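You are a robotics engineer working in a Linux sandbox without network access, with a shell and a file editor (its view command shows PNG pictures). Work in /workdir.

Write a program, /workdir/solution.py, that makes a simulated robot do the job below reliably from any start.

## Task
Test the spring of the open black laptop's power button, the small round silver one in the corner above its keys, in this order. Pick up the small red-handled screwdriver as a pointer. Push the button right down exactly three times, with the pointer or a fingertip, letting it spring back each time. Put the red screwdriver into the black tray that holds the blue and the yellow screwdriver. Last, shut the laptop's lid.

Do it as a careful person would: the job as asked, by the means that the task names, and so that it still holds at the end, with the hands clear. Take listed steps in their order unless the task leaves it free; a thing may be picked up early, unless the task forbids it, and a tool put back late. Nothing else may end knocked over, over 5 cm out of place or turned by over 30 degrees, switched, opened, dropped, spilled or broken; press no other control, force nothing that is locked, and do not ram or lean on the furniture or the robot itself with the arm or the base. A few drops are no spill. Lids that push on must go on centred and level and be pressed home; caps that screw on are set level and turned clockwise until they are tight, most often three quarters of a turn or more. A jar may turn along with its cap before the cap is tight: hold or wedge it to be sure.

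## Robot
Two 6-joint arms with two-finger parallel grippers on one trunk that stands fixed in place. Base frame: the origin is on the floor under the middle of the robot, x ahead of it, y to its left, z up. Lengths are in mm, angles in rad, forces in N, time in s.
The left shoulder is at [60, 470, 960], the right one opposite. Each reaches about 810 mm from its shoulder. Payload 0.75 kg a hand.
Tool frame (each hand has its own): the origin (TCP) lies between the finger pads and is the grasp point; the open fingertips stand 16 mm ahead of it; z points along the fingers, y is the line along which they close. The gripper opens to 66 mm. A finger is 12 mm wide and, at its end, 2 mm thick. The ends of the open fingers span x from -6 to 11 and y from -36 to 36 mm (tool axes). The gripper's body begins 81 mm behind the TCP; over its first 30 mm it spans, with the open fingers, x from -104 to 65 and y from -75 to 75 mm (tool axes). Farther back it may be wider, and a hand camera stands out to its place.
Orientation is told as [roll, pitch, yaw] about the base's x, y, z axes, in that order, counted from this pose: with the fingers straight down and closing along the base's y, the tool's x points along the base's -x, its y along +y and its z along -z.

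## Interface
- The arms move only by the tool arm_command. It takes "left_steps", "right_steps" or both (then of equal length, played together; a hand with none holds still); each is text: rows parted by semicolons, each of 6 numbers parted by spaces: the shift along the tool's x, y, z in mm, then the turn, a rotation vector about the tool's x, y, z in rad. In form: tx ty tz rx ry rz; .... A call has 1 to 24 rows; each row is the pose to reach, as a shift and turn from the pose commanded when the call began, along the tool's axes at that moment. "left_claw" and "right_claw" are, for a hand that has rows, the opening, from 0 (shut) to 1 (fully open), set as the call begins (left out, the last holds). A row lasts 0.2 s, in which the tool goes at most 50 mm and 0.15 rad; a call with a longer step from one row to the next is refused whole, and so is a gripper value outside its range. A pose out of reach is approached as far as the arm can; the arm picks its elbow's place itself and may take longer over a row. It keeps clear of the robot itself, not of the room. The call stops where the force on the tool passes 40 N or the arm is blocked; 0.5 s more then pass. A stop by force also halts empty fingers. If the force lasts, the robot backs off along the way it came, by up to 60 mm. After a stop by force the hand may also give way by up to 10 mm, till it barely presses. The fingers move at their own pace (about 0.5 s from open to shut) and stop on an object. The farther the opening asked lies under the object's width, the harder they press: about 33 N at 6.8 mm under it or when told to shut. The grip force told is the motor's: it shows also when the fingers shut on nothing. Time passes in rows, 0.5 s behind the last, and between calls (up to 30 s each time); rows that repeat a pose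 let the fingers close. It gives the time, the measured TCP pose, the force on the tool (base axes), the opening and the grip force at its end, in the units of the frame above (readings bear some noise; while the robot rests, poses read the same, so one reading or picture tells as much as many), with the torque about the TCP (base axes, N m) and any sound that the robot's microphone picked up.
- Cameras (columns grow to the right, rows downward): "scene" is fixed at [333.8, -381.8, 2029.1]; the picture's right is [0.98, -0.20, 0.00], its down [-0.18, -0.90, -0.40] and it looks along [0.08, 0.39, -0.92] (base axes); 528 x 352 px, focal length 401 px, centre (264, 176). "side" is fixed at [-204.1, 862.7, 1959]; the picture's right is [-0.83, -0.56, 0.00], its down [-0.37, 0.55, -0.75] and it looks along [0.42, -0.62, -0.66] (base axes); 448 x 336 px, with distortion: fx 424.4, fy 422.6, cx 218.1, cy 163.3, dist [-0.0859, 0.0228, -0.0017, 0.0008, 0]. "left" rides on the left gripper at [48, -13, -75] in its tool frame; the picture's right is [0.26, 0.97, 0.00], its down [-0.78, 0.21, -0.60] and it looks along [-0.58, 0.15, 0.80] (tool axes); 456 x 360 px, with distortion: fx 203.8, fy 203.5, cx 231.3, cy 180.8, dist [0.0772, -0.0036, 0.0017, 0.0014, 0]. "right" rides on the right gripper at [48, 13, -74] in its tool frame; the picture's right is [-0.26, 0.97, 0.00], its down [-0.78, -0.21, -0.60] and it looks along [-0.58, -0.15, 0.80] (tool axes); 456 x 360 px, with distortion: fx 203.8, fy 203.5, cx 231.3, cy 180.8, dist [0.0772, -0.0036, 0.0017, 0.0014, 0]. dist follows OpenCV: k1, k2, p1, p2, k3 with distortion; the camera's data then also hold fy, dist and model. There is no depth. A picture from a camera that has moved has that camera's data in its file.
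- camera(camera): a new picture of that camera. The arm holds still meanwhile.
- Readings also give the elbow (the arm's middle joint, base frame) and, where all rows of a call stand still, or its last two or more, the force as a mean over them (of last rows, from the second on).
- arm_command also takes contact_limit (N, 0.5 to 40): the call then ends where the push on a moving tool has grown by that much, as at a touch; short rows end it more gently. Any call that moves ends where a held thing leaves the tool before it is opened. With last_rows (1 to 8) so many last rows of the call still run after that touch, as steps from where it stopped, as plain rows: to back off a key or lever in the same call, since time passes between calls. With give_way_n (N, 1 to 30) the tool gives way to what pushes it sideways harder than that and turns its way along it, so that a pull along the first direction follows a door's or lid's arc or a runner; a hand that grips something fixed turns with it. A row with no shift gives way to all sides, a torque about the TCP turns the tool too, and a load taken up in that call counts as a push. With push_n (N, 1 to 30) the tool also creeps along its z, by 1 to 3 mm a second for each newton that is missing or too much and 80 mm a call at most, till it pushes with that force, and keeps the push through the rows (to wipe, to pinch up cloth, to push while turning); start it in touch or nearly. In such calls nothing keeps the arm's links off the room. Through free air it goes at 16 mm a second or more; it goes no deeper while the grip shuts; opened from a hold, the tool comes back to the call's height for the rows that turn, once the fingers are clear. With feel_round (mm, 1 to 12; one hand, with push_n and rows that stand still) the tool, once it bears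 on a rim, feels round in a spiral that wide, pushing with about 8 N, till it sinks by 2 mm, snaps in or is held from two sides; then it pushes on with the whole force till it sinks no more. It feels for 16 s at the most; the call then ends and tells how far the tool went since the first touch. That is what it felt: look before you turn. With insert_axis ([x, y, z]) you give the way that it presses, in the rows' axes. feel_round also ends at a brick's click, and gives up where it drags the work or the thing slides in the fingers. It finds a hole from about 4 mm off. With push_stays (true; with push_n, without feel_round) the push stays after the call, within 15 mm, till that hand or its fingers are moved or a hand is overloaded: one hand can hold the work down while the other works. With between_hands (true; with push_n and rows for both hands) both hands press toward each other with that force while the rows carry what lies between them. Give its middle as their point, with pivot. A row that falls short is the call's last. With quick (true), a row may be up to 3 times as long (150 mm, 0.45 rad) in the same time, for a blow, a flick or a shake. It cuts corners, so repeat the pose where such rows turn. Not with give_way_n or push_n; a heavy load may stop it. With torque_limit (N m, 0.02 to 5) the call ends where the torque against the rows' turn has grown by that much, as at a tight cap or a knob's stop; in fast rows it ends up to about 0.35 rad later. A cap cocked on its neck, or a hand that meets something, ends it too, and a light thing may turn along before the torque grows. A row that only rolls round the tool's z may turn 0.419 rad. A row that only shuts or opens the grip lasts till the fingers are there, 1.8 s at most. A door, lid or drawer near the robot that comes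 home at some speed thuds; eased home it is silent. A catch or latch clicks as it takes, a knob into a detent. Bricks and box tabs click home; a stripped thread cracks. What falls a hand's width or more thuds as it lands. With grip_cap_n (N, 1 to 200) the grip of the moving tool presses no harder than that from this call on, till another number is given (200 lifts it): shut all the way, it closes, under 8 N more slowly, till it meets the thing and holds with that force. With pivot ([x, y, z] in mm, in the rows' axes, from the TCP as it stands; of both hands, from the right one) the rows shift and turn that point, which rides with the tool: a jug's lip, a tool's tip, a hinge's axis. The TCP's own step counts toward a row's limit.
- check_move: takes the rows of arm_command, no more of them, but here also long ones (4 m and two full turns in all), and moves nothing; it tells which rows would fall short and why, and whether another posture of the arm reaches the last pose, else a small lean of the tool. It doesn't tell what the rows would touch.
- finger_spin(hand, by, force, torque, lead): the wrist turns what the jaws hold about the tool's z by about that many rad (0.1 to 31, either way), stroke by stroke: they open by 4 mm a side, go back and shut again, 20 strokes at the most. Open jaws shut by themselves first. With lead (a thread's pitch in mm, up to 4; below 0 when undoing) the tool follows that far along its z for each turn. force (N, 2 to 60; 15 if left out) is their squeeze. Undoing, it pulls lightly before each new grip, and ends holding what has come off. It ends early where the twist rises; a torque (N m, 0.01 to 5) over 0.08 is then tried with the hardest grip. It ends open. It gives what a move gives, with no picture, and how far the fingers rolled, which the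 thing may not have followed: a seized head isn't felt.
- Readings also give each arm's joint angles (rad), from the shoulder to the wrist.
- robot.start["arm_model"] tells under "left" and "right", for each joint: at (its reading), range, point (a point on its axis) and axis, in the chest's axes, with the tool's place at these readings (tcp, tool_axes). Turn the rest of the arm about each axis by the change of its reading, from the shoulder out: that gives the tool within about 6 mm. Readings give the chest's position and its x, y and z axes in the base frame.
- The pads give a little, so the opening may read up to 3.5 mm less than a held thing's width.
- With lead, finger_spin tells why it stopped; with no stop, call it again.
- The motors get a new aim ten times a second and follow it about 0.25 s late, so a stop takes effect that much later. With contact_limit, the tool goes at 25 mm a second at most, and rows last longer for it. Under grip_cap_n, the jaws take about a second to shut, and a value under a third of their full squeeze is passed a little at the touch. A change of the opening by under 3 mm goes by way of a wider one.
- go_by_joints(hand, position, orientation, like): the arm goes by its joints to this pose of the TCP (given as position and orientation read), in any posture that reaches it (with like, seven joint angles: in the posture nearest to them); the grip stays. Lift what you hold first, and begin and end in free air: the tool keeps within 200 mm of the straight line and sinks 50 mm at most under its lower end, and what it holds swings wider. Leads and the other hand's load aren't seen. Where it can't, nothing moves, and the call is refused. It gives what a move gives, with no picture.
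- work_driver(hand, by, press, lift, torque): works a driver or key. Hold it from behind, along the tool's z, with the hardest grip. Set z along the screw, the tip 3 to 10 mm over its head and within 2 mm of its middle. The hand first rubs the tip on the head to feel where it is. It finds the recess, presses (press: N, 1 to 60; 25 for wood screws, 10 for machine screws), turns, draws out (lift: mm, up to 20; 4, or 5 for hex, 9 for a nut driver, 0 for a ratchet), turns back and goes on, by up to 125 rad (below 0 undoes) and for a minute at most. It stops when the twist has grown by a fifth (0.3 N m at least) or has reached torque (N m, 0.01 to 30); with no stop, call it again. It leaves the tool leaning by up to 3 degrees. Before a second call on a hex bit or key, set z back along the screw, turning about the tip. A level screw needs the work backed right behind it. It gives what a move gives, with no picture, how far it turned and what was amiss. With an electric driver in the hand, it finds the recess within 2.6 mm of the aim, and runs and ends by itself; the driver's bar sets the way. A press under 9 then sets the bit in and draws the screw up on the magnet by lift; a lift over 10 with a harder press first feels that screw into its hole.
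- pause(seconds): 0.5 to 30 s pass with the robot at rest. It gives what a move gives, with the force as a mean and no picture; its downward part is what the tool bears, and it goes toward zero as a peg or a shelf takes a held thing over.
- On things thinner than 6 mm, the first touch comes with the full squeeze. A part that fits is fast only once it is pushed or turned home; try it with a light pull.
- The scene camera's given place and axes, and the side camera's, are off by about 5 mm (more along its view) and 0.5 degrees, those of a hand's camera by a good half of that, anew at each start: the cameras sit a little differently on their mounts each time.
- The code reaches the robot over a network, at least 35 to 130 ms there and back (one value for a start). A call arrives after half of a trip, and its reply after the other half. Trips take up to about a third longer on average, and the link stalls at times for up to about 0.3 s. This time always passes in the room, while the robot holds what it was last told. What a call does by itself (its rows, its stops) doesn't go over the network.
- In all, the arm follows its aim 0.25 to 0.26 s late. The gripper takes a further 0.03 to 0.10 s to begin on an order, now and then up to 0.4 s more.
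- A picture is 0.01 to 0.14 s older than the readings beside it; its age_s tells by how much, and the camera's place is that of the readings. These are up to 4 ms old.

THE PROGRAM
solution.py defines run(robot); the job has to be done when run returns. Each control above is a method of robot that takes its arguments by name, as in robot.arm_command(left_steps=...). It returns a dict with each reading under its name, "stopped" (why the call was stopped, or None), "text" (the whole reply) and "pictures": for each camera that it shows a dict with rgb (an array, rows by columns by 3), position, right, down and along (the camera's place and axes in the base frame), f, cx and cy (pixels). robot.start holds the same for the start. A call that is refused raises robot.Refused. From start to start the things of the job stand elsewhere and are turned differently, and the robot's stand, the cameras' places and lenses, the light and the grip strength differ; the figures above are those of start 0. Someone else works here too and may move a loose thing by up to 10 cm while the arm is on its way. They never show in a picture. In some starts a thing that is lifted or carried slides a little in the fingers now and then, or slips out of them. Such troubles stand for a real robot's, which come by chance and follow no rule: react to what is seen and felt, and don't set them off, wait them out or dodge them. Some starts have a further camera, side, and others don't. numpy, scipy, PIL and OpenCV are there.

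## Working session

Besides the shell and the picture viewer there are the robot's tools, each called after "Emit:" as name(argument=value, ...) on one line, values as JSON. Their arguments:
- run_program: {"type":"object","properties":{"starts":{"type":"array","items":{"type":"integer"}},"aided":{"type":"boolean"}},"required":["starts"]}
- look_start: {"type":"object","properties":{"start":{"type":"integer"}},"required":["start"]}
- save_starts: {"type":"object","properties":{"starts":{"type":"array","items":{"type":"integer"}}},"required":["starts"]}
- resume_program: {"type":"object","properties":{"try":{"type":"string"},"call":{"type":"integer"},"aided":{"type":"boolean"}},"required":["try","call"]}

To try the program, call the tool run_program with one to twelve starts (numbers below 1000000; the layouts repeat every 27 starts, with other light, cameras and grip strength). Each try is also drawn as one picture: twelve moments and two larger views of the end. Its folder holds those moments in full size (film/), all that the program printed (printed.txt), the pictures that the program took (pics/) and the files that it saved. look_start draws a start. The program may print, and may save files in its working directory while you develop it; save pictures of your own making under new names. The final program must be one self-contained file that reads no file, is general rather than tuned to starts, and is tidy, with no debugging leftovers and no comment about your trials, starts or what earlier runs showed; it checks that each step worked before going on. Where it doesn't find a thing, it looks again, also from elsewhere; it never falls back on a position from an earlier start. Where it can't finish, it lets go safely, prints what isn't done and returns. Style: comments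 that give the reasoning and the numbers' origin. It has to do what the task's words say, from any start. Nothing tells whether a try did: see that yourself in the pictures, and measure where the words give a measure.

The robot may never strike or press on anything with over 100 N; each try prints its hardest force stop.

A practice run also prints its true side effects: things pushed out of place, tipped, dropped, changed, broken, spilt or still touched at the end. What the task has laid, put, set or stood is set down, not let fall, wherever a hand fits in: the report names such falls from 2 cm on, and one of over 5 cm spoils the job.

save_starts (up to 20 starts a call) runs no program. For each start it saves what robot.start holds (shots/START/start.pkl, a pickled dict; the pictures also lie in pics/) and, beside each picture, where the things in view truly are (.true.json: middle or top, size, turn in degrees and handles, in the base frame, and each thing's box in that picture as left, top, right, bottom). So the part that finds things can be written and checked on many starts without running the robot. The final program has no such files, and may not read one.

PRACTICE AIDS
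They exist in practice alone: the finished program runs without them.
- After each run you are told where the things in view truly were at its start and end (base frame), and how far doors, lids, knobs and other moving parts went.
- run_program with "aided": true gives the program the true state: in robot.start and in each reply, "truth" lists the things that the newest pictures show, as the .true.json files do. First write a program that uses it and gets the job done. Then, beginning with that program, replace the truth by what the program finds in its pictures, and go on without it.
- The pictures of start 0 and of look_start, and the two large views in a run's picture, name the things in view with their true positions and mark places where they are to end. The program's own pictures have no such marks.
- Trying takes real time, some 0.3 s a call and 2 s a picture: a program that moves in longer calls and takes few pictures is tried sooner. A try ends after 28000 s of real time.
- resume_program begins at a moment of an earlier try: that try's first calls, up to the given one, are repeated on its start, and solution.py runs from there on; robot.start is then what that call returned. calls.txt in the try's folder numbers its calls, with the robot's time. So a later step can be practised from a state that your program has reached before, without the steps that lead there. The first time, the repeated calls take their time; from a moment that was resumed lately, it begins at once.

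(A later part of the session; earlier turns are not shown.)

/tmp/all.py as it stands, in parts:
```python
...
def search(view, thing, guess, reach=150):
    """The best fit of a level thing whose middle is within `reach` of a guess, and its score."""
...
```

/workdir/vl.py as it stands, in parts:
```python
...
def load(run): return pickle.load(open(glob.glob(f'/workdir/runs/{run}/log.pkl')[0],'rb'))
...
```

Emit:
run_program(starts=[408,412,414,418,415], aided=true)

```text
start 408: the program ran to its end; ended at 346 s after 127 calls; force stops 0; side effects: none; picture: runs/044_start408/film.png
truly, at the start (base frame, mm): precision screwdriver middle [669.0, -384.0, 887.0], turned 23.0 degrees; screwdriver tray top [469.0, -250.0, 884.0], turned 110.0 degrees; laptop lid middle [483.0, 50.0, 1017.0], turned to 85.3 degrees (shut 0.0, open 120.0); scrubbing brush middle [447.0, 550.0, 922.0], turned 0.0 degrees; plastic offcut middle [394.0, -322.0, 922.0], turned 55.0 degrees; vice jaw middle [360.0, 740.0, 950.0], slid to 0.0 (shut 0.0, open 80.0); vice screw bar middle [285.0, 740.0, 926.0], turned to 0.0 degrees (shut 0.0, open -200.0); precision screwdriver middle [473.0, -263.0, 891.0], turned 106.0 degrees; screwdriver tray middle [469.0, -250.0, 900.0], turned 106.0 degrees; precision screwdriver middle [458.0, -214.0, 891.0], turned 106.0 degrees; edge connector strip middle [448.0, 241.0, 881.0], turned -114.0 degrees; memory board middle [539.0, 291.0, 881.0], turned 2.0 degrees; antenna lead middle [392.0, -137.0, 870.0]
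truly, at the end (base frame, mm): precision screwdriver middle [467.0, -242.0, 891.0], turned 105.0 degrees; screwdriver tray top [470.0, -253.0, 884.0], turned 110.0 degrees; laptop lid middle [382.0, 41.0, 912.0], turned to -0.0 degrees (shut 0.0, open 120.0); scrubbing brush middle [447.0, 550.0, 922.0], turned 0.0 degrees; plastic offcut middle [395.0, -324.0, 922.0], turned 54.0 degrees; vice jaw middle [360.0, 740.0, 950.0], slid to 0.0 (shut 0.0, open 80.0); vice screw bar middle [285.0, 740.0, 926.0], turned to 0.0 degrees (shut 0.0, open -200.0); precision screwdriver middle [472.0, -262.0, 891.0], turned 107.0 degrees; screwdriver tray middle [470.0, -253.0, 900.0], turned 107.0 degrees; edge connector strip middle [448.0, 241.0, 881.0], turned -114.0 degrees; precision screwdriver middle [459.0, -216.0, 891.0], turned 106.0 degrees; memory board middle [539.0, 291.0, 881.0], turned 2.0 degrees; antenna lead middle [392.0, -137.0, 870.0]; antenna lead middle [412.0, -143.0, 868.0]; board fragment middle [650.0, -550.0, 884.0], turned -90.0 degrees; board fragment middle [617.0, -243.0, 896.0], turned 131.0 degrees
truly, parts that move: laptop lid turns from 0 (shut) to 120 (open) degrees: 85.3 at the start, -0 to 85.3 on the way, -0 at the end; vice jaw slides from 0 (shut) to 80 (open) mm: 0 at the start, 0 to 0 on the way, 0 at the end; vice screw bar turns from 0 (shut) to -200 (open) degrees: 0 at the start, 0 to 0 on the way, 0 at the end; laptop power button slides from 0 (shut) to 1 (open) mm: -0 at the start, -0 to 1.1 on the way, -0 at the end
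Setback: test drop across
Not done: 3 presses of the button (4 heard)

start 412: the program ran to its end; ended at 515 s after 190 calls; force stops 0; side effects: jack socket t41 was pushed out of place; flex offcut was pushed out of place; laser pickup was pushed out of place; picture: runs/044_start412/film.png
truly, at the start (base frame, mm): precision screwdriver middle [576.0, -397.0, 887.0], turned -35.0 degrees; screwdriver tray top [432.0, -241.0, 884.0], turned -90.0 degrees; laptop lid middle [433.0, 50.0, 1017.0], turned to 85.3 degrees (shut 0.0, open 120.0); scrubbing brush middle [397.0, 550.0, 922.0], turned 0.0 degrees; vice jaw middle [310.0, 740.0, 950.0], slid to 0.0 (shut 0.0, open 80.0); precision screwdriver middle [430.0, -279.0, 891.0], turned -93.0 degrees; vice screw bar middle [235.0, 740.0, 926.0], turned to 0.0 degrees (shut 0.0, open -200.0); edge connector strip middle [398.0, 241.0, 881.0], turned -114.0 degrees; screwdriver tray middle [432.0, -241.0, 900.0], turned -93.0 degrees; spray bottle trigger middle [545.0, 748.0, 1105.0], turned to -0.0 degrees (shut 0.0, open 20.0); memory board middle [489.0, 291.0, 881.0], turned 2.0 degrees; precision screwdriver middle [433.0, -227.0, 891.0], turned -93.0 degrees; board fragment middle [600.0, -550.0, 884.0], turned -90.0 degrees; plastic offcut middle [527.0, -199.0, 922.0], turned -145.0 degrees; board fragment middle [567.0, -243.0, 896.0], turned 131.0 degrees; plastic offcut middle [603.0, 305.0, 891.0], turned -76.0 degrees
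truly, at the end (base frame, mm): precision screwdriver middle [431.0, -253.0, 891.0], turned -93.0 degrees; screwdriver tray top [432.0, -245.0, 884.0], turned -91.0 degrees; laptop lid middle [336.0, 51.0, 912.0], turned to -0.0 degrees (shut 0.0, open 120.0); scrubbing brush middle [397.0, 550.0, 922.0], turned 0.0 degrees; vice jaw middle [310.0, 740.0, 950.0], slid to 0.0 (shut 0.0, open 80.0); precision screwdriver middle [430.0, -276.0, 891.0], turned -94.0 degrees; edge connector strip middle [397.0, 241.0, 881.0], turned -112.0 degrees; vice screw bar middle [235.0, 740.0, 926.0], turned to 0.0 degrees (shut 0.0, open -200.0); screwdriver tray middle [432.0, -245.0, 900.0], turned -94.0 degrees; memory board middle [489.0, 291.0, 881.0], turned 2.0 degrees; precision screwdriver middle [433.0, -230.0, 891.0], turned -94.0 degrees; spray bottle trigger middle [545.0, 748.0, 1105.0], turned to -0.0 degrees (shut 0.0, open 20.0); board fragment middle [600.0, -550.0, 884.0], turned -90.0 degrees; plastic offcut middle [527.0, -206.0, 922.0], turned -146.0 degrees; plastic offcut middle [603.0, 305.0, 891.0], turned -76.0 degrees; board fragment middle [567.0, -243.0, 896.0], turned 131.0 degrees
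truly, parts that move: laptop lid turns from 0 (shut) to 120 (open) degrees: 85.3 at the start, -0 to 99.9 on the way, -0 at the end; vice jaw slides from 0 (shut) to 80 (open) mm: 0 at the start, 0 to 0 on the way, 0 at the end; vice screw bar turns from 0 (shut) to -200 (open) degrees: 0 at the start, 0 to 0 on the way, 0 at the end; spray bottle trigger turns from 0 (shut) to 20 (open) degrees: -0 at the start, -0 to -0 on the way, -0 at the end; disk eraser switch turns from -22 (shut) to 22 (open) degrees: -22 at the start, -22 to -22 on the way, -22 at the end; laptop power button slides from 0 (shut) to 1 (open) mm: -0 at the start, -0 to 1.1 on the way, -0 at the end
Setback: test drop lean_out
Setback: the left hand meets the lid too soon
All done.

start 414: the program ran to its end; ended at 384 s after 144 calls; force stops 0; side effects: none; picture: runs/044_start414/film.png
truly, at the start (base frame, mm): precision screwdriver middle [460.0, -433.0, 887.0], turned -123.0 degrees; screwdriver tray top [482.0, -241.0, 884.0], turned -90.0 degrees; laptop lid middle [483.0, 50.0, 1017.0], turned to 85.3 degrees (shut 0.0, open 120.0); scrubbing brush middle [447.0, 550.0, 922.0], turned 0.0 degrees; vice jaw middle [360.0, 740.0, 950.0], slid to 0.0 (shut 0.0, open 80.0); vice screw bar middle [285.0, 740.0, 926.0], turned to 0.0 degrees (shut 0.0, open -200.0); precision screwdriver middle [480.0, -279.0, 891.0], turned -93.0 degrees; screwdriver tray middle [482.0, -241.0, 900.0], turned -93.0 degrees; memory board middle [539.0, 291.0, 881.0], turned 2.0 degrees; precision screwdriver middle [483.0, -227.0, 891.0], turned -93.0 degrees; coax socket middle [588.0, 270.0, 885.0], turned -76.0 degrees
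truly, at the end (base frame, mm): precision screwdriver middle [478.0, -254.0, 891.0], turned 86.0 degrees; screwdriver tray top [483.0, -238.0, 884.0], turned -89.0 degrees; laptop lid middle [382.0, 41.0, 912.0], turned to -0.0 degrees (shut 0.0, open 120.0); scrubbing brush middle [447.0, 550.0, 922.0], turned 0.0 degrees; vice jaw middle [360.0, 740.0, 950.0], slid to 0.0 (shut 0.0, open 80.0); vice screw bar middle [285.0, 740.0, 926.0], turned to 0.0 degrees (shut 0.0, open -200.0); precision screwdriver middle [480.0, -285.0, 891.0], turned -93.0 degrees; screwdriver tray middle [483.0, -238.0, 900.0], turned -93.0 degrees; memory board middle [539.0, 291.0, 881.0], turned 2.0 degrees; precision screwdriver middle [483.0, -226.0, 891.0], turned -93.0 degrees; coax socket middle [588.0, 270.0, 885.0], turned -76.0 degrees; board fragment middle [650.0, -550.0, 884.0], turned -90.0 degrees; plastic offcut middle [577.0, -195.0, 922.0], turned -144.0 degrees; coax socket middle [603.0, 249.0, 885.0], turned -76.0 degrees; board fragment middle [617.0, -243.0, 896.0], turned 131.0 degrees; plastic offcut middle [653.0, 305.0, 891.0], turned -76.0 degrees
truly, parts that move: laptop lid turns from 0 (shut) to 120 (open) degrees: 85.3 at the start, -0 to 85.3 on the way, -0 at the end; vice jaw slides from 0 (shut) to 80 (open) mm: 0 at the start, 0 to 0 on the way, 0 at the end; vice screw bar turns from 0 (shut) to -200 (open) degrees: 0 at the start, 0 to 0 on the way, 0 at the end; disk eraser switch turns from -22 (shut) to 22 (open) degrees: -22 at the start, -22 to -22 on the way, -22 at the end; laptop power button slides from 0 (shut) to 1 (open) mm: -0 at the start, -0 to 1.1 on the way, -0 at the end
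Setback: the red screwdriver has slipped out of the fingers
Setback: test drop across
All done.

start 418: the program ran to its end; ended at 337 s after 120 calls; force stops 0; side effects: none; picture: runs/044_start418/film.png
truly, at the start (base frame, mm): precision screwdriver middle [558.0, -468.0, 887.0], turned 37.0 degrees; screwdriver tray top [452.0, -270.0, 884.0], turned 117.0 degrees; laptop lid middle [483.0, 50.0, 1017.0], turned to 85.3 degrees (shut 0.0, open 120.0); plastic offcut middle [387.0, -350.0, 922.0], turned 62.0 degrees; scrubbing brush middle [447.0, 550.0, 922.0], turned 0.0 degrees; vice jaw middle [360.0, 740.0, 950.0], slid to 0.0 (shut 0.0, open 80.0); precision screwdriver middle [458.0, -283.0, 891.0], turned 114.0 degrees; vice screw bar middle [285.0, 740.0, 926.0], turned to 0.0 degrees (shut 0.0, open -200.0); screwdriver tray middle [452.0, -270.0, 900.0], turned 113.0 degrees; precision screwdriver middle [437.0, -235.0, 891.0], turned 114.0 degrees; spray bottle trigger middle [595.0, 748.0, 1105.0], turned to -0.0 degrees (shut 0.0, open 20.0); memory board middle [539.0, 291.0, 881.0], turned 2.0 degrees; antenna lead middle [392.0, -137.0, 870.0]
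truly, at the end (base frame, mm): precision screwdriver middle [446.0, -260.0, 891.0], turned 112.0 degrees; screwdriver tray top [452.0, -271.0, 884.0], turned 117.0 degrees; laptop lid middle [382.0, 41.0, 912.0], turned to -0.0 degrees (shut 0.0, open 120.0); plastic offcut middle [388.0, -352.0, 922.0], turned 62.0 degrees; scrubbing brush middle [447.0, 550.0, 922.0], turned 0.0 degrees; precision screwdriver middle [456.0, -280.0, 891.0], turned 113.0 degrees; vice jaw middle [360.0, 740.0, 950.0], slid to 0.0 (shut 0.0, open 80.0); vice screw bar middle [285.0, 740.0, 926.0], turned to 0.0 degrees (shut 0.0, open -200.0); screwdriver tray middle [452.0, -271.0, 900.0], turned 114.0 degrees; precision screwdriver middle [437.0, -235.0, 891.0], turned 113.0 degrees; memory board middle [539.0, 291.0, 881.0], turned 2.0 degrees; antenna lead middle [413.0, -143.0, 868.0]; board fragment middle [650.0, -550.0, 884.0], turned -90.0 degrees; coax socket middle [639.0, 310.0, 885.0], turned -140.0 degrees; board fragment middle [617.0, -243.0, 896.0], turned 131.0 degrees; plastic offcut middle [653.0, 305.0, 891.0], turned -76.0 degrees
truly, parts that move: laptop lid turns from 0 (shut) to 120 (open) degrees: 85.3 at the start, -0 to 85.3 on the way, -0 at the end; vice jaw slides from 0 (shut) to 80 (open) mm: 0 at the start, 0 to 0 on the way, 0 at the end; vice screw bar turns from 0 (shut) to -200 (open) degrees: 0 at the start, 0 to 0 on the way, 0 at the end; spray bottle trigger turns from 0 (shut) to 20 (open) degrees: -0 at the start, -0 to -0 on the way, -0 at the end; disk eraser switch turns from -22 (shut) to 22 (open) degrees: -22 at the start, -22 to -22 on the way, -22 at the end; laptop power button slides from 0 (shut) to 1 (open) mm: -0 at the start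, -0 to 1.1 on the way, -0 at the end
Setback: test drop lean_out
All done.

start 415: the program ran to its end; ended at 433 s after 184 calls; force stops 0; side effects: driver case was pushed out of place; picture: runs/044_start415/film.png
truly, at the start (base frame, mm): precision screwdriver middle [459.0, -247.0, 887.0], turned 17.0 degrees; screwdriver tray top [532.0, -91.0, 884.0], turned -90.0 degrees; laptop lid middle [533.0, 200.0, 1017.0], turned to 85.3 degrees (shut 0.0, open 120.0); edge connector strip middle [498.0, 391.0, 881.0], turned -114.0 degrees; scrubbing brush middle [497.0, 700.0, 922.0], turned 0.0 degrees; memory board middle [589.0, 441.0, 881.0], turned 2.0 degrees; laptop middle [434.0, 193.0, 894.0], turned -86.0 degrees; coax socket middle [638.0, 420.0, 885.0], turned -76.0 degrees
truly, at the end (base frame, mm): precision screwdriver middle [494.0, -192.0, 891.0], turned -68.0 degrees; screwdriver tray top [490.0, -179.0, 884.0], turned -63.0 degrees; laptop lid middle [432.0, 192.0, 912.0], turned to -0.0 degrees (shut 0.0, open 120.0); edge connector strip middle [498.0, 391.0, 881.0], turned -114.0 degrees; scrubbing brush middle [497.0, 700.0, 922.0], turned 0.0 degrees; memory board middle [589.0, 441.0, 881.0], turned 2.0 degrees; laptop middle [435.0, 192.0, 894.0], turned -87.0 degrees; coax socket middle [638.0, 420.0, 885.0], turned -76.0 degrees; screwdriver tray middle [490.0, -179.0, 900.0], turned -67.0 degrees; precision screwdriver middle [507.0, -217.0, 891.0], turned -67.0 degrees; coax socket middle [653.0, 399.0, 885.0], turned -76.0 degrees; coax socket middle [660.0, 438.0, 885.0], turned -38.0 degrees; coax socket middle [668.0, 419.0, 885.0], turned -22.0 degrees; precision screwdriver middle [482.0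, -150.0, 891.0], turned -76.0 degrees; coax socket middle [689.0, 460.0, 885.0], turned -140.0 degrees
truly, parts that move: laptop lid turns from 0 (shut) to 120 (open) degrees: 85.3 at the start, -0 to 85.3 on the way, -0 at the end; laptop power button slides from 0 (shut) to 1 (open) mm: -0 at the start, -0 to 1.1 on the way, -0 at the end
Setback: test drop lean_in
All done.
```

```bash
cd /workdir; echo 408; grep -E "pointer|cap |stroke \[|pressed|lifted|!!|held" runs/044_start408/notes.txt | cut -c1-130 | sed -n 4,40p; echo 415; grep -v -E "off |stroke|travel|look_at|wide" runs/044_start415/notes.txt | cut -c1-175 | sed -n '/TEST/,$p' | head -90
```

```text
408
[65]    held 0.58 [37.4  0.7  2.7] [0.2 0.6] [58. 58. 58.]
[65]    cap [ -54.9 -128.7   80.1]
[65] pointer (61 25 -35 8.71)
[67]    held 0.62 [37.5  0.6  2.6] [0.1 0.8] [62. 62. 62.]
[67]    cap [-38.4 -75.5  48.5]
[69]    held 0.60 [37.6  0.8  2.6] [0.1 0.8] [60. 60. 60.]
[69]    cap [-21.5 -43.7  29.9]
[71]    held 0.57 [37.4  1.   2.5] [0.1 0.9] [57. 57. 57.]
[71]    cap [ -8.9 -19.1  18.5]
[73]    held 0.53 [37.7  0.9  2.5] [0.1 0.8] [53. 53. 53.]
[73]    cap [0.7 0.2 9.5]
[74]    !! None ['heard: click']
[74]    stroke [456.9 -57.4 929.4] 2.04 1
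[74] pressed 1 [1.4 1.4 0.4]
[75] lifted 1 [ 2.4  2.3 13. ]
[77]    held 0.52 [37.4  0.7  1.6] [0.3 2. ] [52. 52. 52.]
[77]    cap [-1.  -0.7 13.9]
[78]    !! None ['heard: click']
[78]    stroke [453.2 -60.4 928.5] 3.11 2
[78] pressed 2 [-2.1 -1.7 -0.2]
[79] lifted 2 [-2.1 -2.4 11.3]
[80]    held 0.53 [37.3  0.6  0.6] [0.5 3.4] [53. 53. 53.]
[80]    cap [-2.3 -3.1 11.8]
[82]    held 0.53 [37.1  0.8  0.6] [0.5 3.5] [53. 53. 53.]
[82]    cap [-1.3 -0.8 11.5]
[83]    !! None ['heard: click']
[83]    stroke [455.  -57.  928.2] 1.97 3
[83] pressed 3 [-0.8  0.6  0.4]
[84]    !! None ['heard: click']
[84] lifted 4 [ 1.3  1.1 13.1]
[90]    held 0.49 [36.7 -0.4 -0.6] [0.3 5.2] [49. 52. 52.]
[92]    held 0.60 [36.6 -0.5 -0.2] [0.2 4.6] [60. 62. 62.]
[94]    held 0.65 [36.8 -0.4 -0.5] [0.3 5.1] [65. 65. 65.]
[98]    held 0.63 [36.5 -0.3 -0.4] [0.3 5. ] [63. 63. 63.]
415
[29] TEST DROP lean_in 1000.87 [ 491.3 -114.2  944.5]
[29] SETBACK test drop lean_in False [ 491.3 -114.2  944.5]
[33] sight the red screwdriver 0.55 1.06 fixed [514.7 -76.7 886.3] -118.08
[33]    grip True (35.00 5 0 0 30.00 12.17)
[34] homing 100 t=91 at [ 483.8 -123.2  995.6] err [-1.2  0.  -0.5] ang 0.4 qerr [  0  -9  17   2 -15  -5] bias [  0   1 -11   1   3   0] F [-18.3, -13.1, -6.0] gap 66.1
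[35]    locate the red screwdriver 0.68 [514.7 -78.1 893.5] [  -7.    -3.1 -137.3]
[35]    resting 0.03 15.35
[35]    locate the tray 0.58 [532.7 -94.2 876.3] [-0.   1.3 -2. ]
[35]    grip True (35.00 5 0 12 30.00 15.04)
[36] homing 30 t=95 at [ 487.8 -104.9  936.4] err [ 0.8 -0.4 -1.8] ang 0.3 qerr [ 0  9 -9 -3  2 -5] bias [ 0 -2 -8  2  2  2] F [-3.4, -2.4, 3.5] gap 29.9
[37]    locate the red screwdriver 0.65 [515.1 -75.6 895.4] [ -13.7   -4.7 -136.4]
[37]    resting 0.05 18.38
[37]    grip False (45 27 0 20 30.00 13.15)
[38] homing 30 t=98 at [ 482.8 -113.9  941.3] err [-0.1  0.7 -1.5] ang 0.1 qerr [ 1  5 -2  0 -2  1] bias [ 0 -4 -7  2  3  2] F [23.0, 18.4, 2.1] gap 29.9
[39]    locate the red screwdriver 0.69 [512.  -76.3 886.1] [ -21.8   -8.8 -134.8]
[39]    resting 0.08 18.44
[39]    grip False (45 27 0 20 30.00 11.36)
[40] homing 12 t=101 at [ 482.3 -110.8  925. ] err [ 0.7 -0.3  1.4] ang 0.3 qerr [-1 -2  1  1 -5  0] bias [ 0 -3 -7  2  5  2] F [2.8, 2.6, 6.1] gap 29.9
[41]    locate the red screwdriver 0.68 [511.7 -75.9 886.1] [ -22.    -8.7 -134.7]
[41]    resting 0.09 18.66
[41]    grip False (45 27 0 20 30.00 11.71)
[44] down t=107 at [ 480.4 -110.   908.3] err [-0.9 -2.2 -4.1] ang 1.2 qerr [-1 12 -8 -6 14 -1] bias [ 1 -3 -7  2  5  2] F [-18.7, -14.7, -3.4] gap 29.9
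[46] shut t=109 at [ 480.3 -108.5  909.2] err [-1.  -0.7 -3.2] ang 0.9 qerr [  1  12 -12  -6  14   1] bias [ 1 -3 -7  2  5  2] F [-3.3, -3.4, 0.7] gap 12.2
[47] fetch [ -44.6 -127.4    0. ] 145.53
[57] sight the red screwdriver 0.54 1.04 fixed [ 468.2 -179.   886.3] -96.71
[57]    grip True (35.00 0 0 0 30.00 26.00)
[58] homing 100 t=131 at [ 463.9 -213.7  996. ] err [-0.2  0.1  0. ] ang 0.4 qerr [  0   7 -10   0  10   0] bias [ 0  2 -2  1 -3  2] F [-17.9, -11.4, -6.8] gap 66.1
[59]    locate the red screwdriver 0.65 [ 467.2 -174.9  894.8] [  -8.7   -6.9 -109.5]
[59]    resting 0.03 17.26
[59]    locate the tray 0.44 [ 492.5 -185.6  871.8] [-1.5  1.9 25.1]
[59]    grip True (35.00 0 0 0 30.00 21.08)
[60] homing 100 t=135 at [ 455.1 -208.3 1009.5] err [-0.4 -1.  -2.4] ang 0.6 qerr [ 1  4  1 -5  1  2] bias [-1  0 -2  1 -4  1] F [0.7, -0.5, -8.3] gap 66.1
[61]    locate the red screwdriver 0.67 [ 468.8 -173.2  903.2] [  -4.1   -2.5 -110.2]
[61]    resting 0.03 14.46
[61]    locate the tray 0.46 [ 495.4 -180.9  879.1] [-2.1 -0.6 26.2]
[61]    grip True (35.00 0 0 0 30.00 17.77)
[62] homing 30 t=138 at [ 456.3 -207.2  945.8] err [-0.4 -1.2 -0.3] ang 0.3 qerr [ -2  -4  10  -2 -10   3] bias [-1  2 -6  2  0  0] F [2.7, 1.7, 6.4] gap 29.9
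[63]    locate the red screwdriver 0.63 [ 468.7 -171.3  899.1] [  -9.4   -6.4 -109.9]
[63]    resting 0.05 18.72
[63]    grip True (35.00 0 0 0 30.00 17.36)
[64] homing 30 t=142 at [ 459.5 -194.4  936.7] err [-0.3 -1.2 -0.9] ang 0.2 qerr [-2 -1  7  2 -4 -3] bias [ 0  2 -9  1  2  1] F [-19.9, -17.2, -4.3] gap 29.9
[65]    locate the red screwdriver 0.68 [ 467.5 -173.1  891. ] [ -18.2  -13.  -108.3]
[65]    resting 0.03 17.46
[65]    grip True (35.00 0 0 0 30.00 18.13)
[66] homing 30 t=145 at [ 456.3 -203.6  944.4] err [-0.3  0.2 -1.1] ang 0.3 qerr [ 2  4 -1 -3 -1  3] bias [-1  0 -9  2  2  0] F [18.3, 11.6, 2.5] gap 29.9
[67]    locate the red screwdriver 0.63 [ 468.7 -170.9  899.4] [  -9.4   -6.8 -109.7]
[67]    resting 0.06 19.40
[67]    grip True (35.00 0 0 0 30.00 17.01)
[68] homing 30 t=148 at [ 460.1 -193.3  937.1] err [ 0.2 -0.3  0.2] ang 0.3 qerr [-1  1 -1 -1 -1  3] bias [ 0  0 -8  3  3 -2] F [-19.4, -17.2, -4.6] gap 29.9
[69]    locate the red screwdriver 0.68 [ 467.4 -173.5  890.2] [ -18.8  -13.2 -108.3]
[69]    resting 0.03 17.64
[69]    grip True (35.00 0 0 0 30.00 17.78)
[70] homing 30 t=151 at [ 456.2 -203.6  945.5] err [-0.4  0.5  0.5] ang 0.2 qerr [ 1 -1  0  2 -3 -4] bias [ 0  0 -8  2  4  0] F [16.3, 11.3, 0.0] gap 29.9
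[71]    locate the red screwdriver 0.64 [ 468.6 -170.9  899.6] [  -9.5   -6.  -109.8]
[71]    resting 0.05 18.46
[71]    grip True (35.00 0 0 0 30.00 17.48)
[72] homing 30 t=154 at [ 458.8 -192.5  937.9] err [-0.9  0.8  0. ] ang 0.5 qerr [  0   6 -10   1   9   5] bias [ 0 -2 -4  2  0 -2] F [-18.5, -14.6, -3.6] gap 29.9
[73]    locate the red screwdriver 0.68 [ 467.6 -172.8  891.5] [ -17.8  -12.8 -108.4]
[73]    resting 0.03 18.15
[73]    grip True (35.00 0 0 0 30.00 18.36)
[77] sight the red screwdriver 0.54 1.04 fixed [ 467.5 -178.4  886.3] -96.16
[77]    grip True (35.00 0 0 0 30.00 6.44)
[78] homing 100 t=165 at [ 462.5 -213.7  997.8] err [-1.3 -0.5  1.8] ang 0.3 qerr [ 0 -1 -4  0  9  1] bias [ 0 -2 -5  2 -1  1] F [19.7, 13.4, 4.2] gap 66.1
[79]    locate the red screwdriver 0.61 [ 467.5 -174.4  895.2] [  -1.8   -1.6 -109.9]
[79]    resting 0.03 17.89
[79]    locate the tray 0.47 [ 494.5 -180.7  879.2] [-2.2 -2.4 27. ]
[79]    grip True (35.00 0 0 0 30.00 14.37)
[80] homing 30 t=170 at [ 453.8 -206.7  938.9] err [-1.7  0.6  2.4] ang 0.4 qerr [-1 -8  5  3 -4 -2] bias [ 0  1 -7  2  0  2] F [1.0, 2.0, 5.3] gap 29.9
[81]    locate the red screwdriver 0.60 [ 468.2 -171.3  897.7] [  -6.3   -4.9 -110.1]
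[81]    resting 0.09 19.48
[81]    grip True (35.00 0 0 0 30.00 16.69)
[82] homing 30 t=174 at [ 460.7 -192.3  936.4] err [ 0.8  0.4 -0.5] ang 0.4 qerr [ 0  6 -8  0  3  4] bias [ 0 -1 -4  2 -1  0] F [-19.1, -16.2, -4.1] gap 29.9
[83]    locate the red screwdriver 0.68 [ 467.4 -173.3  890.8] [ -18.6  -13.3 -108.3]
[83]    resting 0.03 18.55
[83]    grip True (35.00 0 0 0 30.00 19.29)
[84] homing 30 t=177 at [ 455.  -205.2  945.1] err [-1.5 -1.4 -0.4] ang 0.3 qerr [ 1 -4  8 -2 -4  5] bias [ 0  1 -7  2  1 -2] F [18.0, 12.8, 1.3] gap 29.9
[85]    locate the red screwdriver 0.63 [ 468.4 -171.   898.7] [  -9.8   -6.8 -109.6]
[85]    resting 0.05 19.47
[85]    grip True (35.00 0 0 0 30.00 16.86)
[86] homing 30 t=180 at [ 459.4 -193.1  937.6] err [-0.5 -0.3  0.5] ang 0.1 qerr [ 0 -1  0  1  2 -2] bias [ 0  1 -7  2  0 -1] F [-18.8, -16.0, -4.8] gap 29.9
[87]    locate the red screwdriver 0.68 [ 467.4 -173.6  890.2] [ -18.8  -13.6 -108.2]
[87]    resting 0.03 18.77
[87]    grip True (35.00 0 0 0 30.00 19.15)
[88] homing 30 t=184 at [ 456.5 -204.1  944.6] err [-0.1 -0.  -0.6] ang 0.2 qerr [ 1  3 -1 -2 -2  2] bias [-1  0 -7  3  1 -1] F [18.8, 13.3, 1.0] gap 29.9
[89]    locate the red screwdriver 0.63 [ 468.8 -171.   899.1] [  -9.7   -6.8 -109.7]
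[89]    resting 0.05 18.79
[89]    grip True (35.00 0 0 0 30.00 17.39)
[90] homing 30 t=187 at [ 460.  -193.3  938.2] err [-0.1 -0.3  0.3] ang 0.2 qerr [-2  2 -4  3  2  1] bias [ 0 -1 -5  2  0 -2] F [-19.9, -16.5, -4.5] gap 29.9
[91]    locate the red screwdriver 0.70 [ 467.7 -172.9  891.5] [ -18.   -12.7 -108.4]
[91]    resting 0.03 17.82
```

```bash
cd /workdir; for f in runs/0[012]*/printed.txt; do n=$(grep -c -E "clicks|^[0-9]{2} [0-9]{2} " $f); [ $n -gt 0 ] && echo "$f $n $(grep -c '\*\*\*' $f)"; done; grep -h '\*\*\*' runs/0[012]*/printed.txt | cut -c1-150; grep -h -E "^[0-9]{2} [0-9]{2} " runs/0[012]*/printed.txt; python - <<'E'
import glob,re
# clicks heard in a lift call, over all runs with notes
for f in sorted(glob.glob('/workdir/runs/*/notes.txt')):
    L=open(f).read().splitlines(); last=None
    for l in L:
        m=re.search(r'\] pressed (\d+)',l)
        if m: last=int(m.group(1))
        m=re.search(r'\] lifted (\d+)',l)
        if m and last is not None and int(m.group(1))!=last: print(f,l)
E
grep -c "lifted" runs/*/notes.txt | awk -F: '{s+=$2} END {print s}'
```

```text
runs/013_start5/printed.txt 1 0
runs/014_start4/printed.txt 1 0
runs/022_start0/printed.txt 64 11
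runs/023_start0/printed.txt 26 0
runs/023_start2/printed.txt 30 0
runs/023_start7/printed.txt 29 0
runs/023_start9/printed.txt 24 0
 7 extra 2.5 step 12 from [-3.4 -0.7  6.9]: clicks 0 0 0  held 7.2 7.2 at [-4.7 -0.7  2.4] [-4.7 -0.7  2.4] grip [33.3  2.3 13.5] ***
16 extra 1.0 step  6 from [ 0.1  0.7 11.7]: clicks 0 0 0  held 2.6 4.3 at [-1.5  1.2  2.9] [-1.7  1.5 -0.4] grip [33.3  2.4 12.8] ***
18 extra 4.0 step  6 from [-3.2 -1.   7.5]: clicks 0 0 0  held 7.7 7.7 at [-4.6 -1.6  0.8] [-4.6 -1.6  0.8] grip [33.2  2.1 12.8] ***
30 extra 2.5 step  3 from [-0.5 -3.5  4.4]: clicks 2 0 0  held 2.9 6.9 at [-1.2 -4.8 -1.1] [-0.9 -4.2 -1.2] grip [33.2  2.2 12.1] ***
32 extra 1.0 step  6 from [ 1.8 -1.  10.1]: clicks 0 1 1  held 4.2 7.7 at [ 1.4 -2.8 -0.8] [ 1.6 -2.4 -0.7] grip [33.5  2.1 12. ] ***
33 extra 2.5 step  6 from [-1.7 -0.7  5.3]: clicks 0 0 0  held 6.9 5.5 at [-2.7 -0.9  2.7] [-3.5 -0.8 -0. ] grip [33.8  2.6 12.1] ***
40 extra 1.0 step  6 from [ 0.5 -1.5  6.1]: clicks 1 1 0  held 2.1 7.5 at [-0.6 -2.9 -0.6] [ 0.2 -1.9 -1. ] grip [33.4  2.6 11.9] ***
51 extra 8.0 step  6 from [ 1.9  0.5 13. ]: clicks 1 1 0  held 3.8 6.8 at [ 0.5  1.7 -0.8] [ 0.8  2.3 -1.3] grip [33.8  2.4 11.3] ***
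53 extra 8.0 step 12 from [-0.4 -3.3  8. ]: clicks 0 0 0  held 8.3 8.3 at [-1.8 -2.8  0.6] [-1.8 -2.8  0.6] grip [33.8  2.3 11.2] ***
55 extra 2.5 step 12 from [-1.2 -2.5  7.5]: clicks 0 0 0  held 8.6 8.6 at [-2.5 -4.3  0.1] [-2.5 -4.3  0.1] grip [33.6  2.4 11.4] ***
56 extra 1.0 step  6 from [-2.   0.2 14.1]: clicks 0 0 0  held 4.9 4.5 at [-3.   1.4  5.7] [-3.2  1.2  2.3] grip [33.9  2.2 11.2] ***
10 10 10 10 10 10 10 10 10 10 10 10 10 10 10 10 10 10 10 10 10 10 10 10 10 10 10 10 10 10
10 10 10 10 10 10 10 10 10 10 10 10 10 10 10 10 10 10 10 10 10 10 10 10 10 10 10 10 10 10
/workdir/runs/012_start22/notes.txt [44] lifted 3 t=65 at [420.4 -62.8 952.1] err [2.1 1.4 0.1] ang 0.2 qerr [  2   8 -10  -7  -4   5] bias [ 1  6 -7 -1  3  2] F [7.3, 6.1, -8.0] gap 11.7
/workdir/runs/012_start4/notes.txt [69] lifted 3 t=106 at [520.  -13.7 948.6] err [ 0.2  1.9 -1. ] ang 0.4 qerr [  3   8  -5  24  -7 -27] bias [  2   1  -4  27   4 -20] F [14.5, 12.4, -6.8] gap 11.9
/workdir/runs/012_start5/notes.txt [31] lifted 2 t=38 at [469.  -65.7 955.9] err [1.2 1.2 3.1] ang 0.7 qerr [  1   0  -8 -11  -6   3] bias [ 2  5 -9  8  6 -5] F [6.3, 5.3, -8.7] gap 12.0
/workdir/runs/033_start124/notes.txt [43] lifted 3 [-0.   1.2  9.9]
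/workdir/runs/044_start408/notes.txt [84] lifted 4 [ 1.3  1.1 13.1]
379
```

```bash
cd /workdir; grep -v -E "off |stroke|look_at|wide" runs/044_start412/notes.txt | cut -c1-125 | sed -n '/TEST/,$p' | head -75; python - <<'E'
import pickle
L=pickle.load(open('/workdir/runs/044_start412/log.pkl','rb')); last=None
for i,(n,kw,o) in enumerate(L):
    for t in o.get('truth',[]):
        if t['name']=='laptop lid':
            v=round(t.get('now',0),1)
            if v!=last: print(i,v); last=v
E
```

```text
[50] TEST DROP lean_out 1.33 [ 424.3 -175.   955.2]
[50] SETBACK test drop lean_out False [ 424.3 -175.   955.2]
[54] sight the red screwdriver 0.40 0.77 fixed [ 752.  -576.9  886.3] -37.42
[54] travel right 2 -4.17 [ 511.8 -437.1 1101.3]
[57] sight the red screwdriver 0.31 0.60 hand [ 759.2 -401.8  886.3] 151.27
[59] sight the red screwdriver 0.56 1.07 fixed [ 423.1 -111.9  886.3] -61.93
[59]    grip True (35.00 5 0 12 30.00 6.59)
[59] travel right 2 4.20 [ 445.7 -150.2  996.1]
[60] homing 100 t=166 at [ 448.6 -154.1  996.5] err [ 2.9 -3.9  0.4] ang 0.3 qerr [ -9   3  -6  -1   3 -13] bias [ 2  1 -1  0
[61]    locate the red screwdriver 0.57 [ 431.8 -131.2  886.1] [ -1.9  -1.  -93.1]
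[61]    resting 0.11 30.32
[61]    locate the tray 0.58 [ 440.8 -257.4  885.4] [-5.5 -2.4 -0.5]
[61]    grip True (35.00 10 0 0 30.00 4.45)
[61] travel right 3 3.54 [ 414.  -143.  1002.4]
[63] homing 100 t=174 at [ 421.4 -152.7 1009.7] err [ 7.4 -9.7  7.3] ang 3.0 qerr [-20 -10  -6 -15   7  23] bias [10  5  2  6
[64]    locate the red screwdriver 0.68 [ 436.4 -131.   890.3] [-24.3 -24.9 -91.7]
[64]    resting 0.14 32.93
[64]    locate the tray 0.60 [ 443.6 -253.7  894.2] [-4.9 -1.8 -2.6]
[64]    grip True (35.00 5 6 0 30.00 2.28)
[65] homing 100 t=178 at [ 400.1 -141.2 1003.9] err [ 3.7 -3.1 -2.8] ang 1.8 qerr [-9 10 -2 -6  1 23] bias [ 14   1   3   9  
[66]    locate the red screwdriver 0.53 [ 438.6 -125.4  895.4] [-25.2 -25.  -92.2]
[66]    resting 0.11 23.56
[66]    locate the tray 0.60 [ 444.5 -250.3  898.4] [-4.3 -1.7 -3.5]
[66]    grip True (35.00 5 6 0 30.00 2.25)
[67] homing 30 t=182 at [ 426.  -128.9  960.3] err [-4.7  5.1 -1.1] ang 1.3 qerr [12 -1  5  7 -8 -8] bias [  9   2   1   6  -
[68]    locate the red screwdriver 0.66 [ 436.9 -117.2  900.6] [-21.1 -20.  -92.5]
[68]    resting 0.13 28.95
[68]    grip True (35.00 5 6 0 30.00 3.34)
[69] homing 30 t=184 at [ 431.4 -134.3  952.6] err [-0.1 -0.6  1.7] ang 0.7 qerr [ 0 -3  2 -1 -1  8] bias [  9   3   0   6  -
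[70]    locate the red screwdriver 0.62 [ 437.  -117.2  898.6] [-23.4 -21.4 -93.2]
[70]    resting 0.09 32.13
[70]    grip True (35.00 10 6 0 30.00 3.25)
[71] homing 12 t=187 at [ 427.7 -136.8  927.7] err [-4.6  4.  -7.2] ang 1.4 qerr [10 15 -2  6  0 -9] bias [  5  -3   1   4  -
[72]    locate the red screwdriver 0.56 [ 435.2 -118.7  892.7] [-28.  -24.4 -91.8]
[72]    resting 0.11 33.40
[72]    grip True (35.00 10 6 0 30.00 1.20)
[73] homing 12 t=189 at [ 431.4 -138.1  936.6] err [0.1 0.4 3.4] ang 0.5 qerr [ 0 -3 -6  2  2 -9] bias [  5  -3   3   3  -6 -
[74]    locate the red screwdriver 0.58 [ 435.6 -119.7  892.7] [-27.6 -25.5 -91.5]
[74]    resting 0.13 33.69
[74]    grip True (35.00 10 6 0 30.00 1.76)
[78] down t=197 at [ 430.  -142.1  916.1] err [-2.5  2.1 -6.2] ang 1.3 qerr [  6  20 -12   0  10  -9] bias [ 4 -3  1  3 -3 -8
[80] shut t=200 at [ 430.3 -142.3  916.1] err [-2.2  1.9 -6.2] ang 1.3 qerr [  6  20 -12   0  10  -9] bias [ 4 -3  1  3 -3 -8
[83]    held 0.57 [31.8 -1.1 12.9] [ -0.3 -10.3] [57. 57.]
[85] sight the laptop 0.41 1.56 fixed [436.6 -45.4 905. ] 5.52
[85] pointer (61 28 -30 9.73)
[85] travel right 3 13.52 [ 375.2 -155.3 1015.7]
[89] homing 140 t=227 at [ 371.3 -155.3 1014.9] err [-3.9  0.  -0.8] ang 0.8 qerr [ 11  -8  12   3 -17 -12] bias [-1  0 -4  1
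[90]    held 0.54 [31.1  0.5 13.2] [  0.  -10.8] [54. 57. 57.]
[90]    locate the laptop 0.53 [416.5 -49.3 896.2] [-4.4 -1.6 11.2]
[90]    cap [ -54.1 -111.7   78.7]
[90] pointer (61 28 -35 9.59)
[91] homing 90 t=234 at [ 375.8 -117.1  987. ] err [ 0.1 -0.6  0.2] ang 0.3 qerr [ -1  -1   1   6  -3 -10] bias [ 0  1 -4 -1 
[92]    held 0.59 [31.5  0.8 13.1] [ -0.1 -10.5] [59. 60. 60.]
[92]    locate the laptop 0.53 [416.3 -45.2 898. ] [-3.5 -2.  11.7]
[92]    cap [-39.9 -73.8  53.6]
[93] homing 50 t=240 at [386.4 -82.  966.5] err [-0.8 -0.7 -0.8] ang 0.3 qerr [ 1 -1  3  6 -6 -9] bias [-1  1 -5 -3  8  5] F 
[94]    held 0.60 [31.5  0.5 12.9] [ -0.1 -10.5] [60. 61. 61.]
[94]    locate the laptop 0.54 [418.5 -42.  900.4] [-2.9 -2.4 11.8]
[94]    cap [-25.1 -42.4  33. ]
[95] homing 20 t=248 at [396.7 -53.9 953.3] err [-0.6  0.2 -0.8] ang 0.5 qerr [  5   0  -2  -7 -13   3] bias [-3  1 -5 -1 13 
[96]    held 0.58 [31.6  0.5 12.9] [ -0.  -10.5] [58. 58. 58.]
[96]    locate the laptop 0.50 [420.8 -40.2 901.3] [-2.6 -2.5 12. ]
[96]    cap [-12.2 -17.2  20. ]
[97] homing 0 t=255 at [404.5 -36.6 944.1] err [-0.6 -1.  -0.9] ang 0.7 qerr [ 0  0  4 14 -1 -3] bias [-3  1 -6 -6 13  3] F [
[98]    held 0.54 [31.5  0.1 12.7] [  0.2 -10.2] [54. 56. 56.]
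[98]    locate the laptop 0.51 [421.8 -40.5 902.1] [-2.5 -2.8 11.9]
[98]    cap [-2.3 -1.1 10.6]
[99]    !! None ['heard: click']
[99] pressed 1 [-1.6  0.5  0.4]
[100] lifted 1 [-0.6  0.5 11.4]
[100] homing 0 t=264 at [405.6 -34.7 944.8] err [-0.4  1.1 -0.7] ang 0.0 qerr [ 3  4 -4  2 -2  0] bias [-3  1 -6 -6 13  3] F 
[101]    held 0.55 [31.2 -0.1 12.7] [  0.3 -10.3] [55. 55. 56.]
[101]    locate the laptop 0.49 [421.8 -41.1 902.2] [-2.6 -2.9 11.6]
[101]    cap [-0.4  1.2 11.6]
[102]    !! None ['heard: click']
0 85.3
49 85.2
60 85.3
62 90.0
63 90.8
67 96.4
69 99.7
71 99.9
142 99.1
143 99.0
144 97.1
149 85.4
150 65.9
151 52.9
156 52.6
158 52.3
159 52.2
161 52.1
164 51.9
177 42.9
178 22.2
179 9.8
180 3.6
181 -0.0
```

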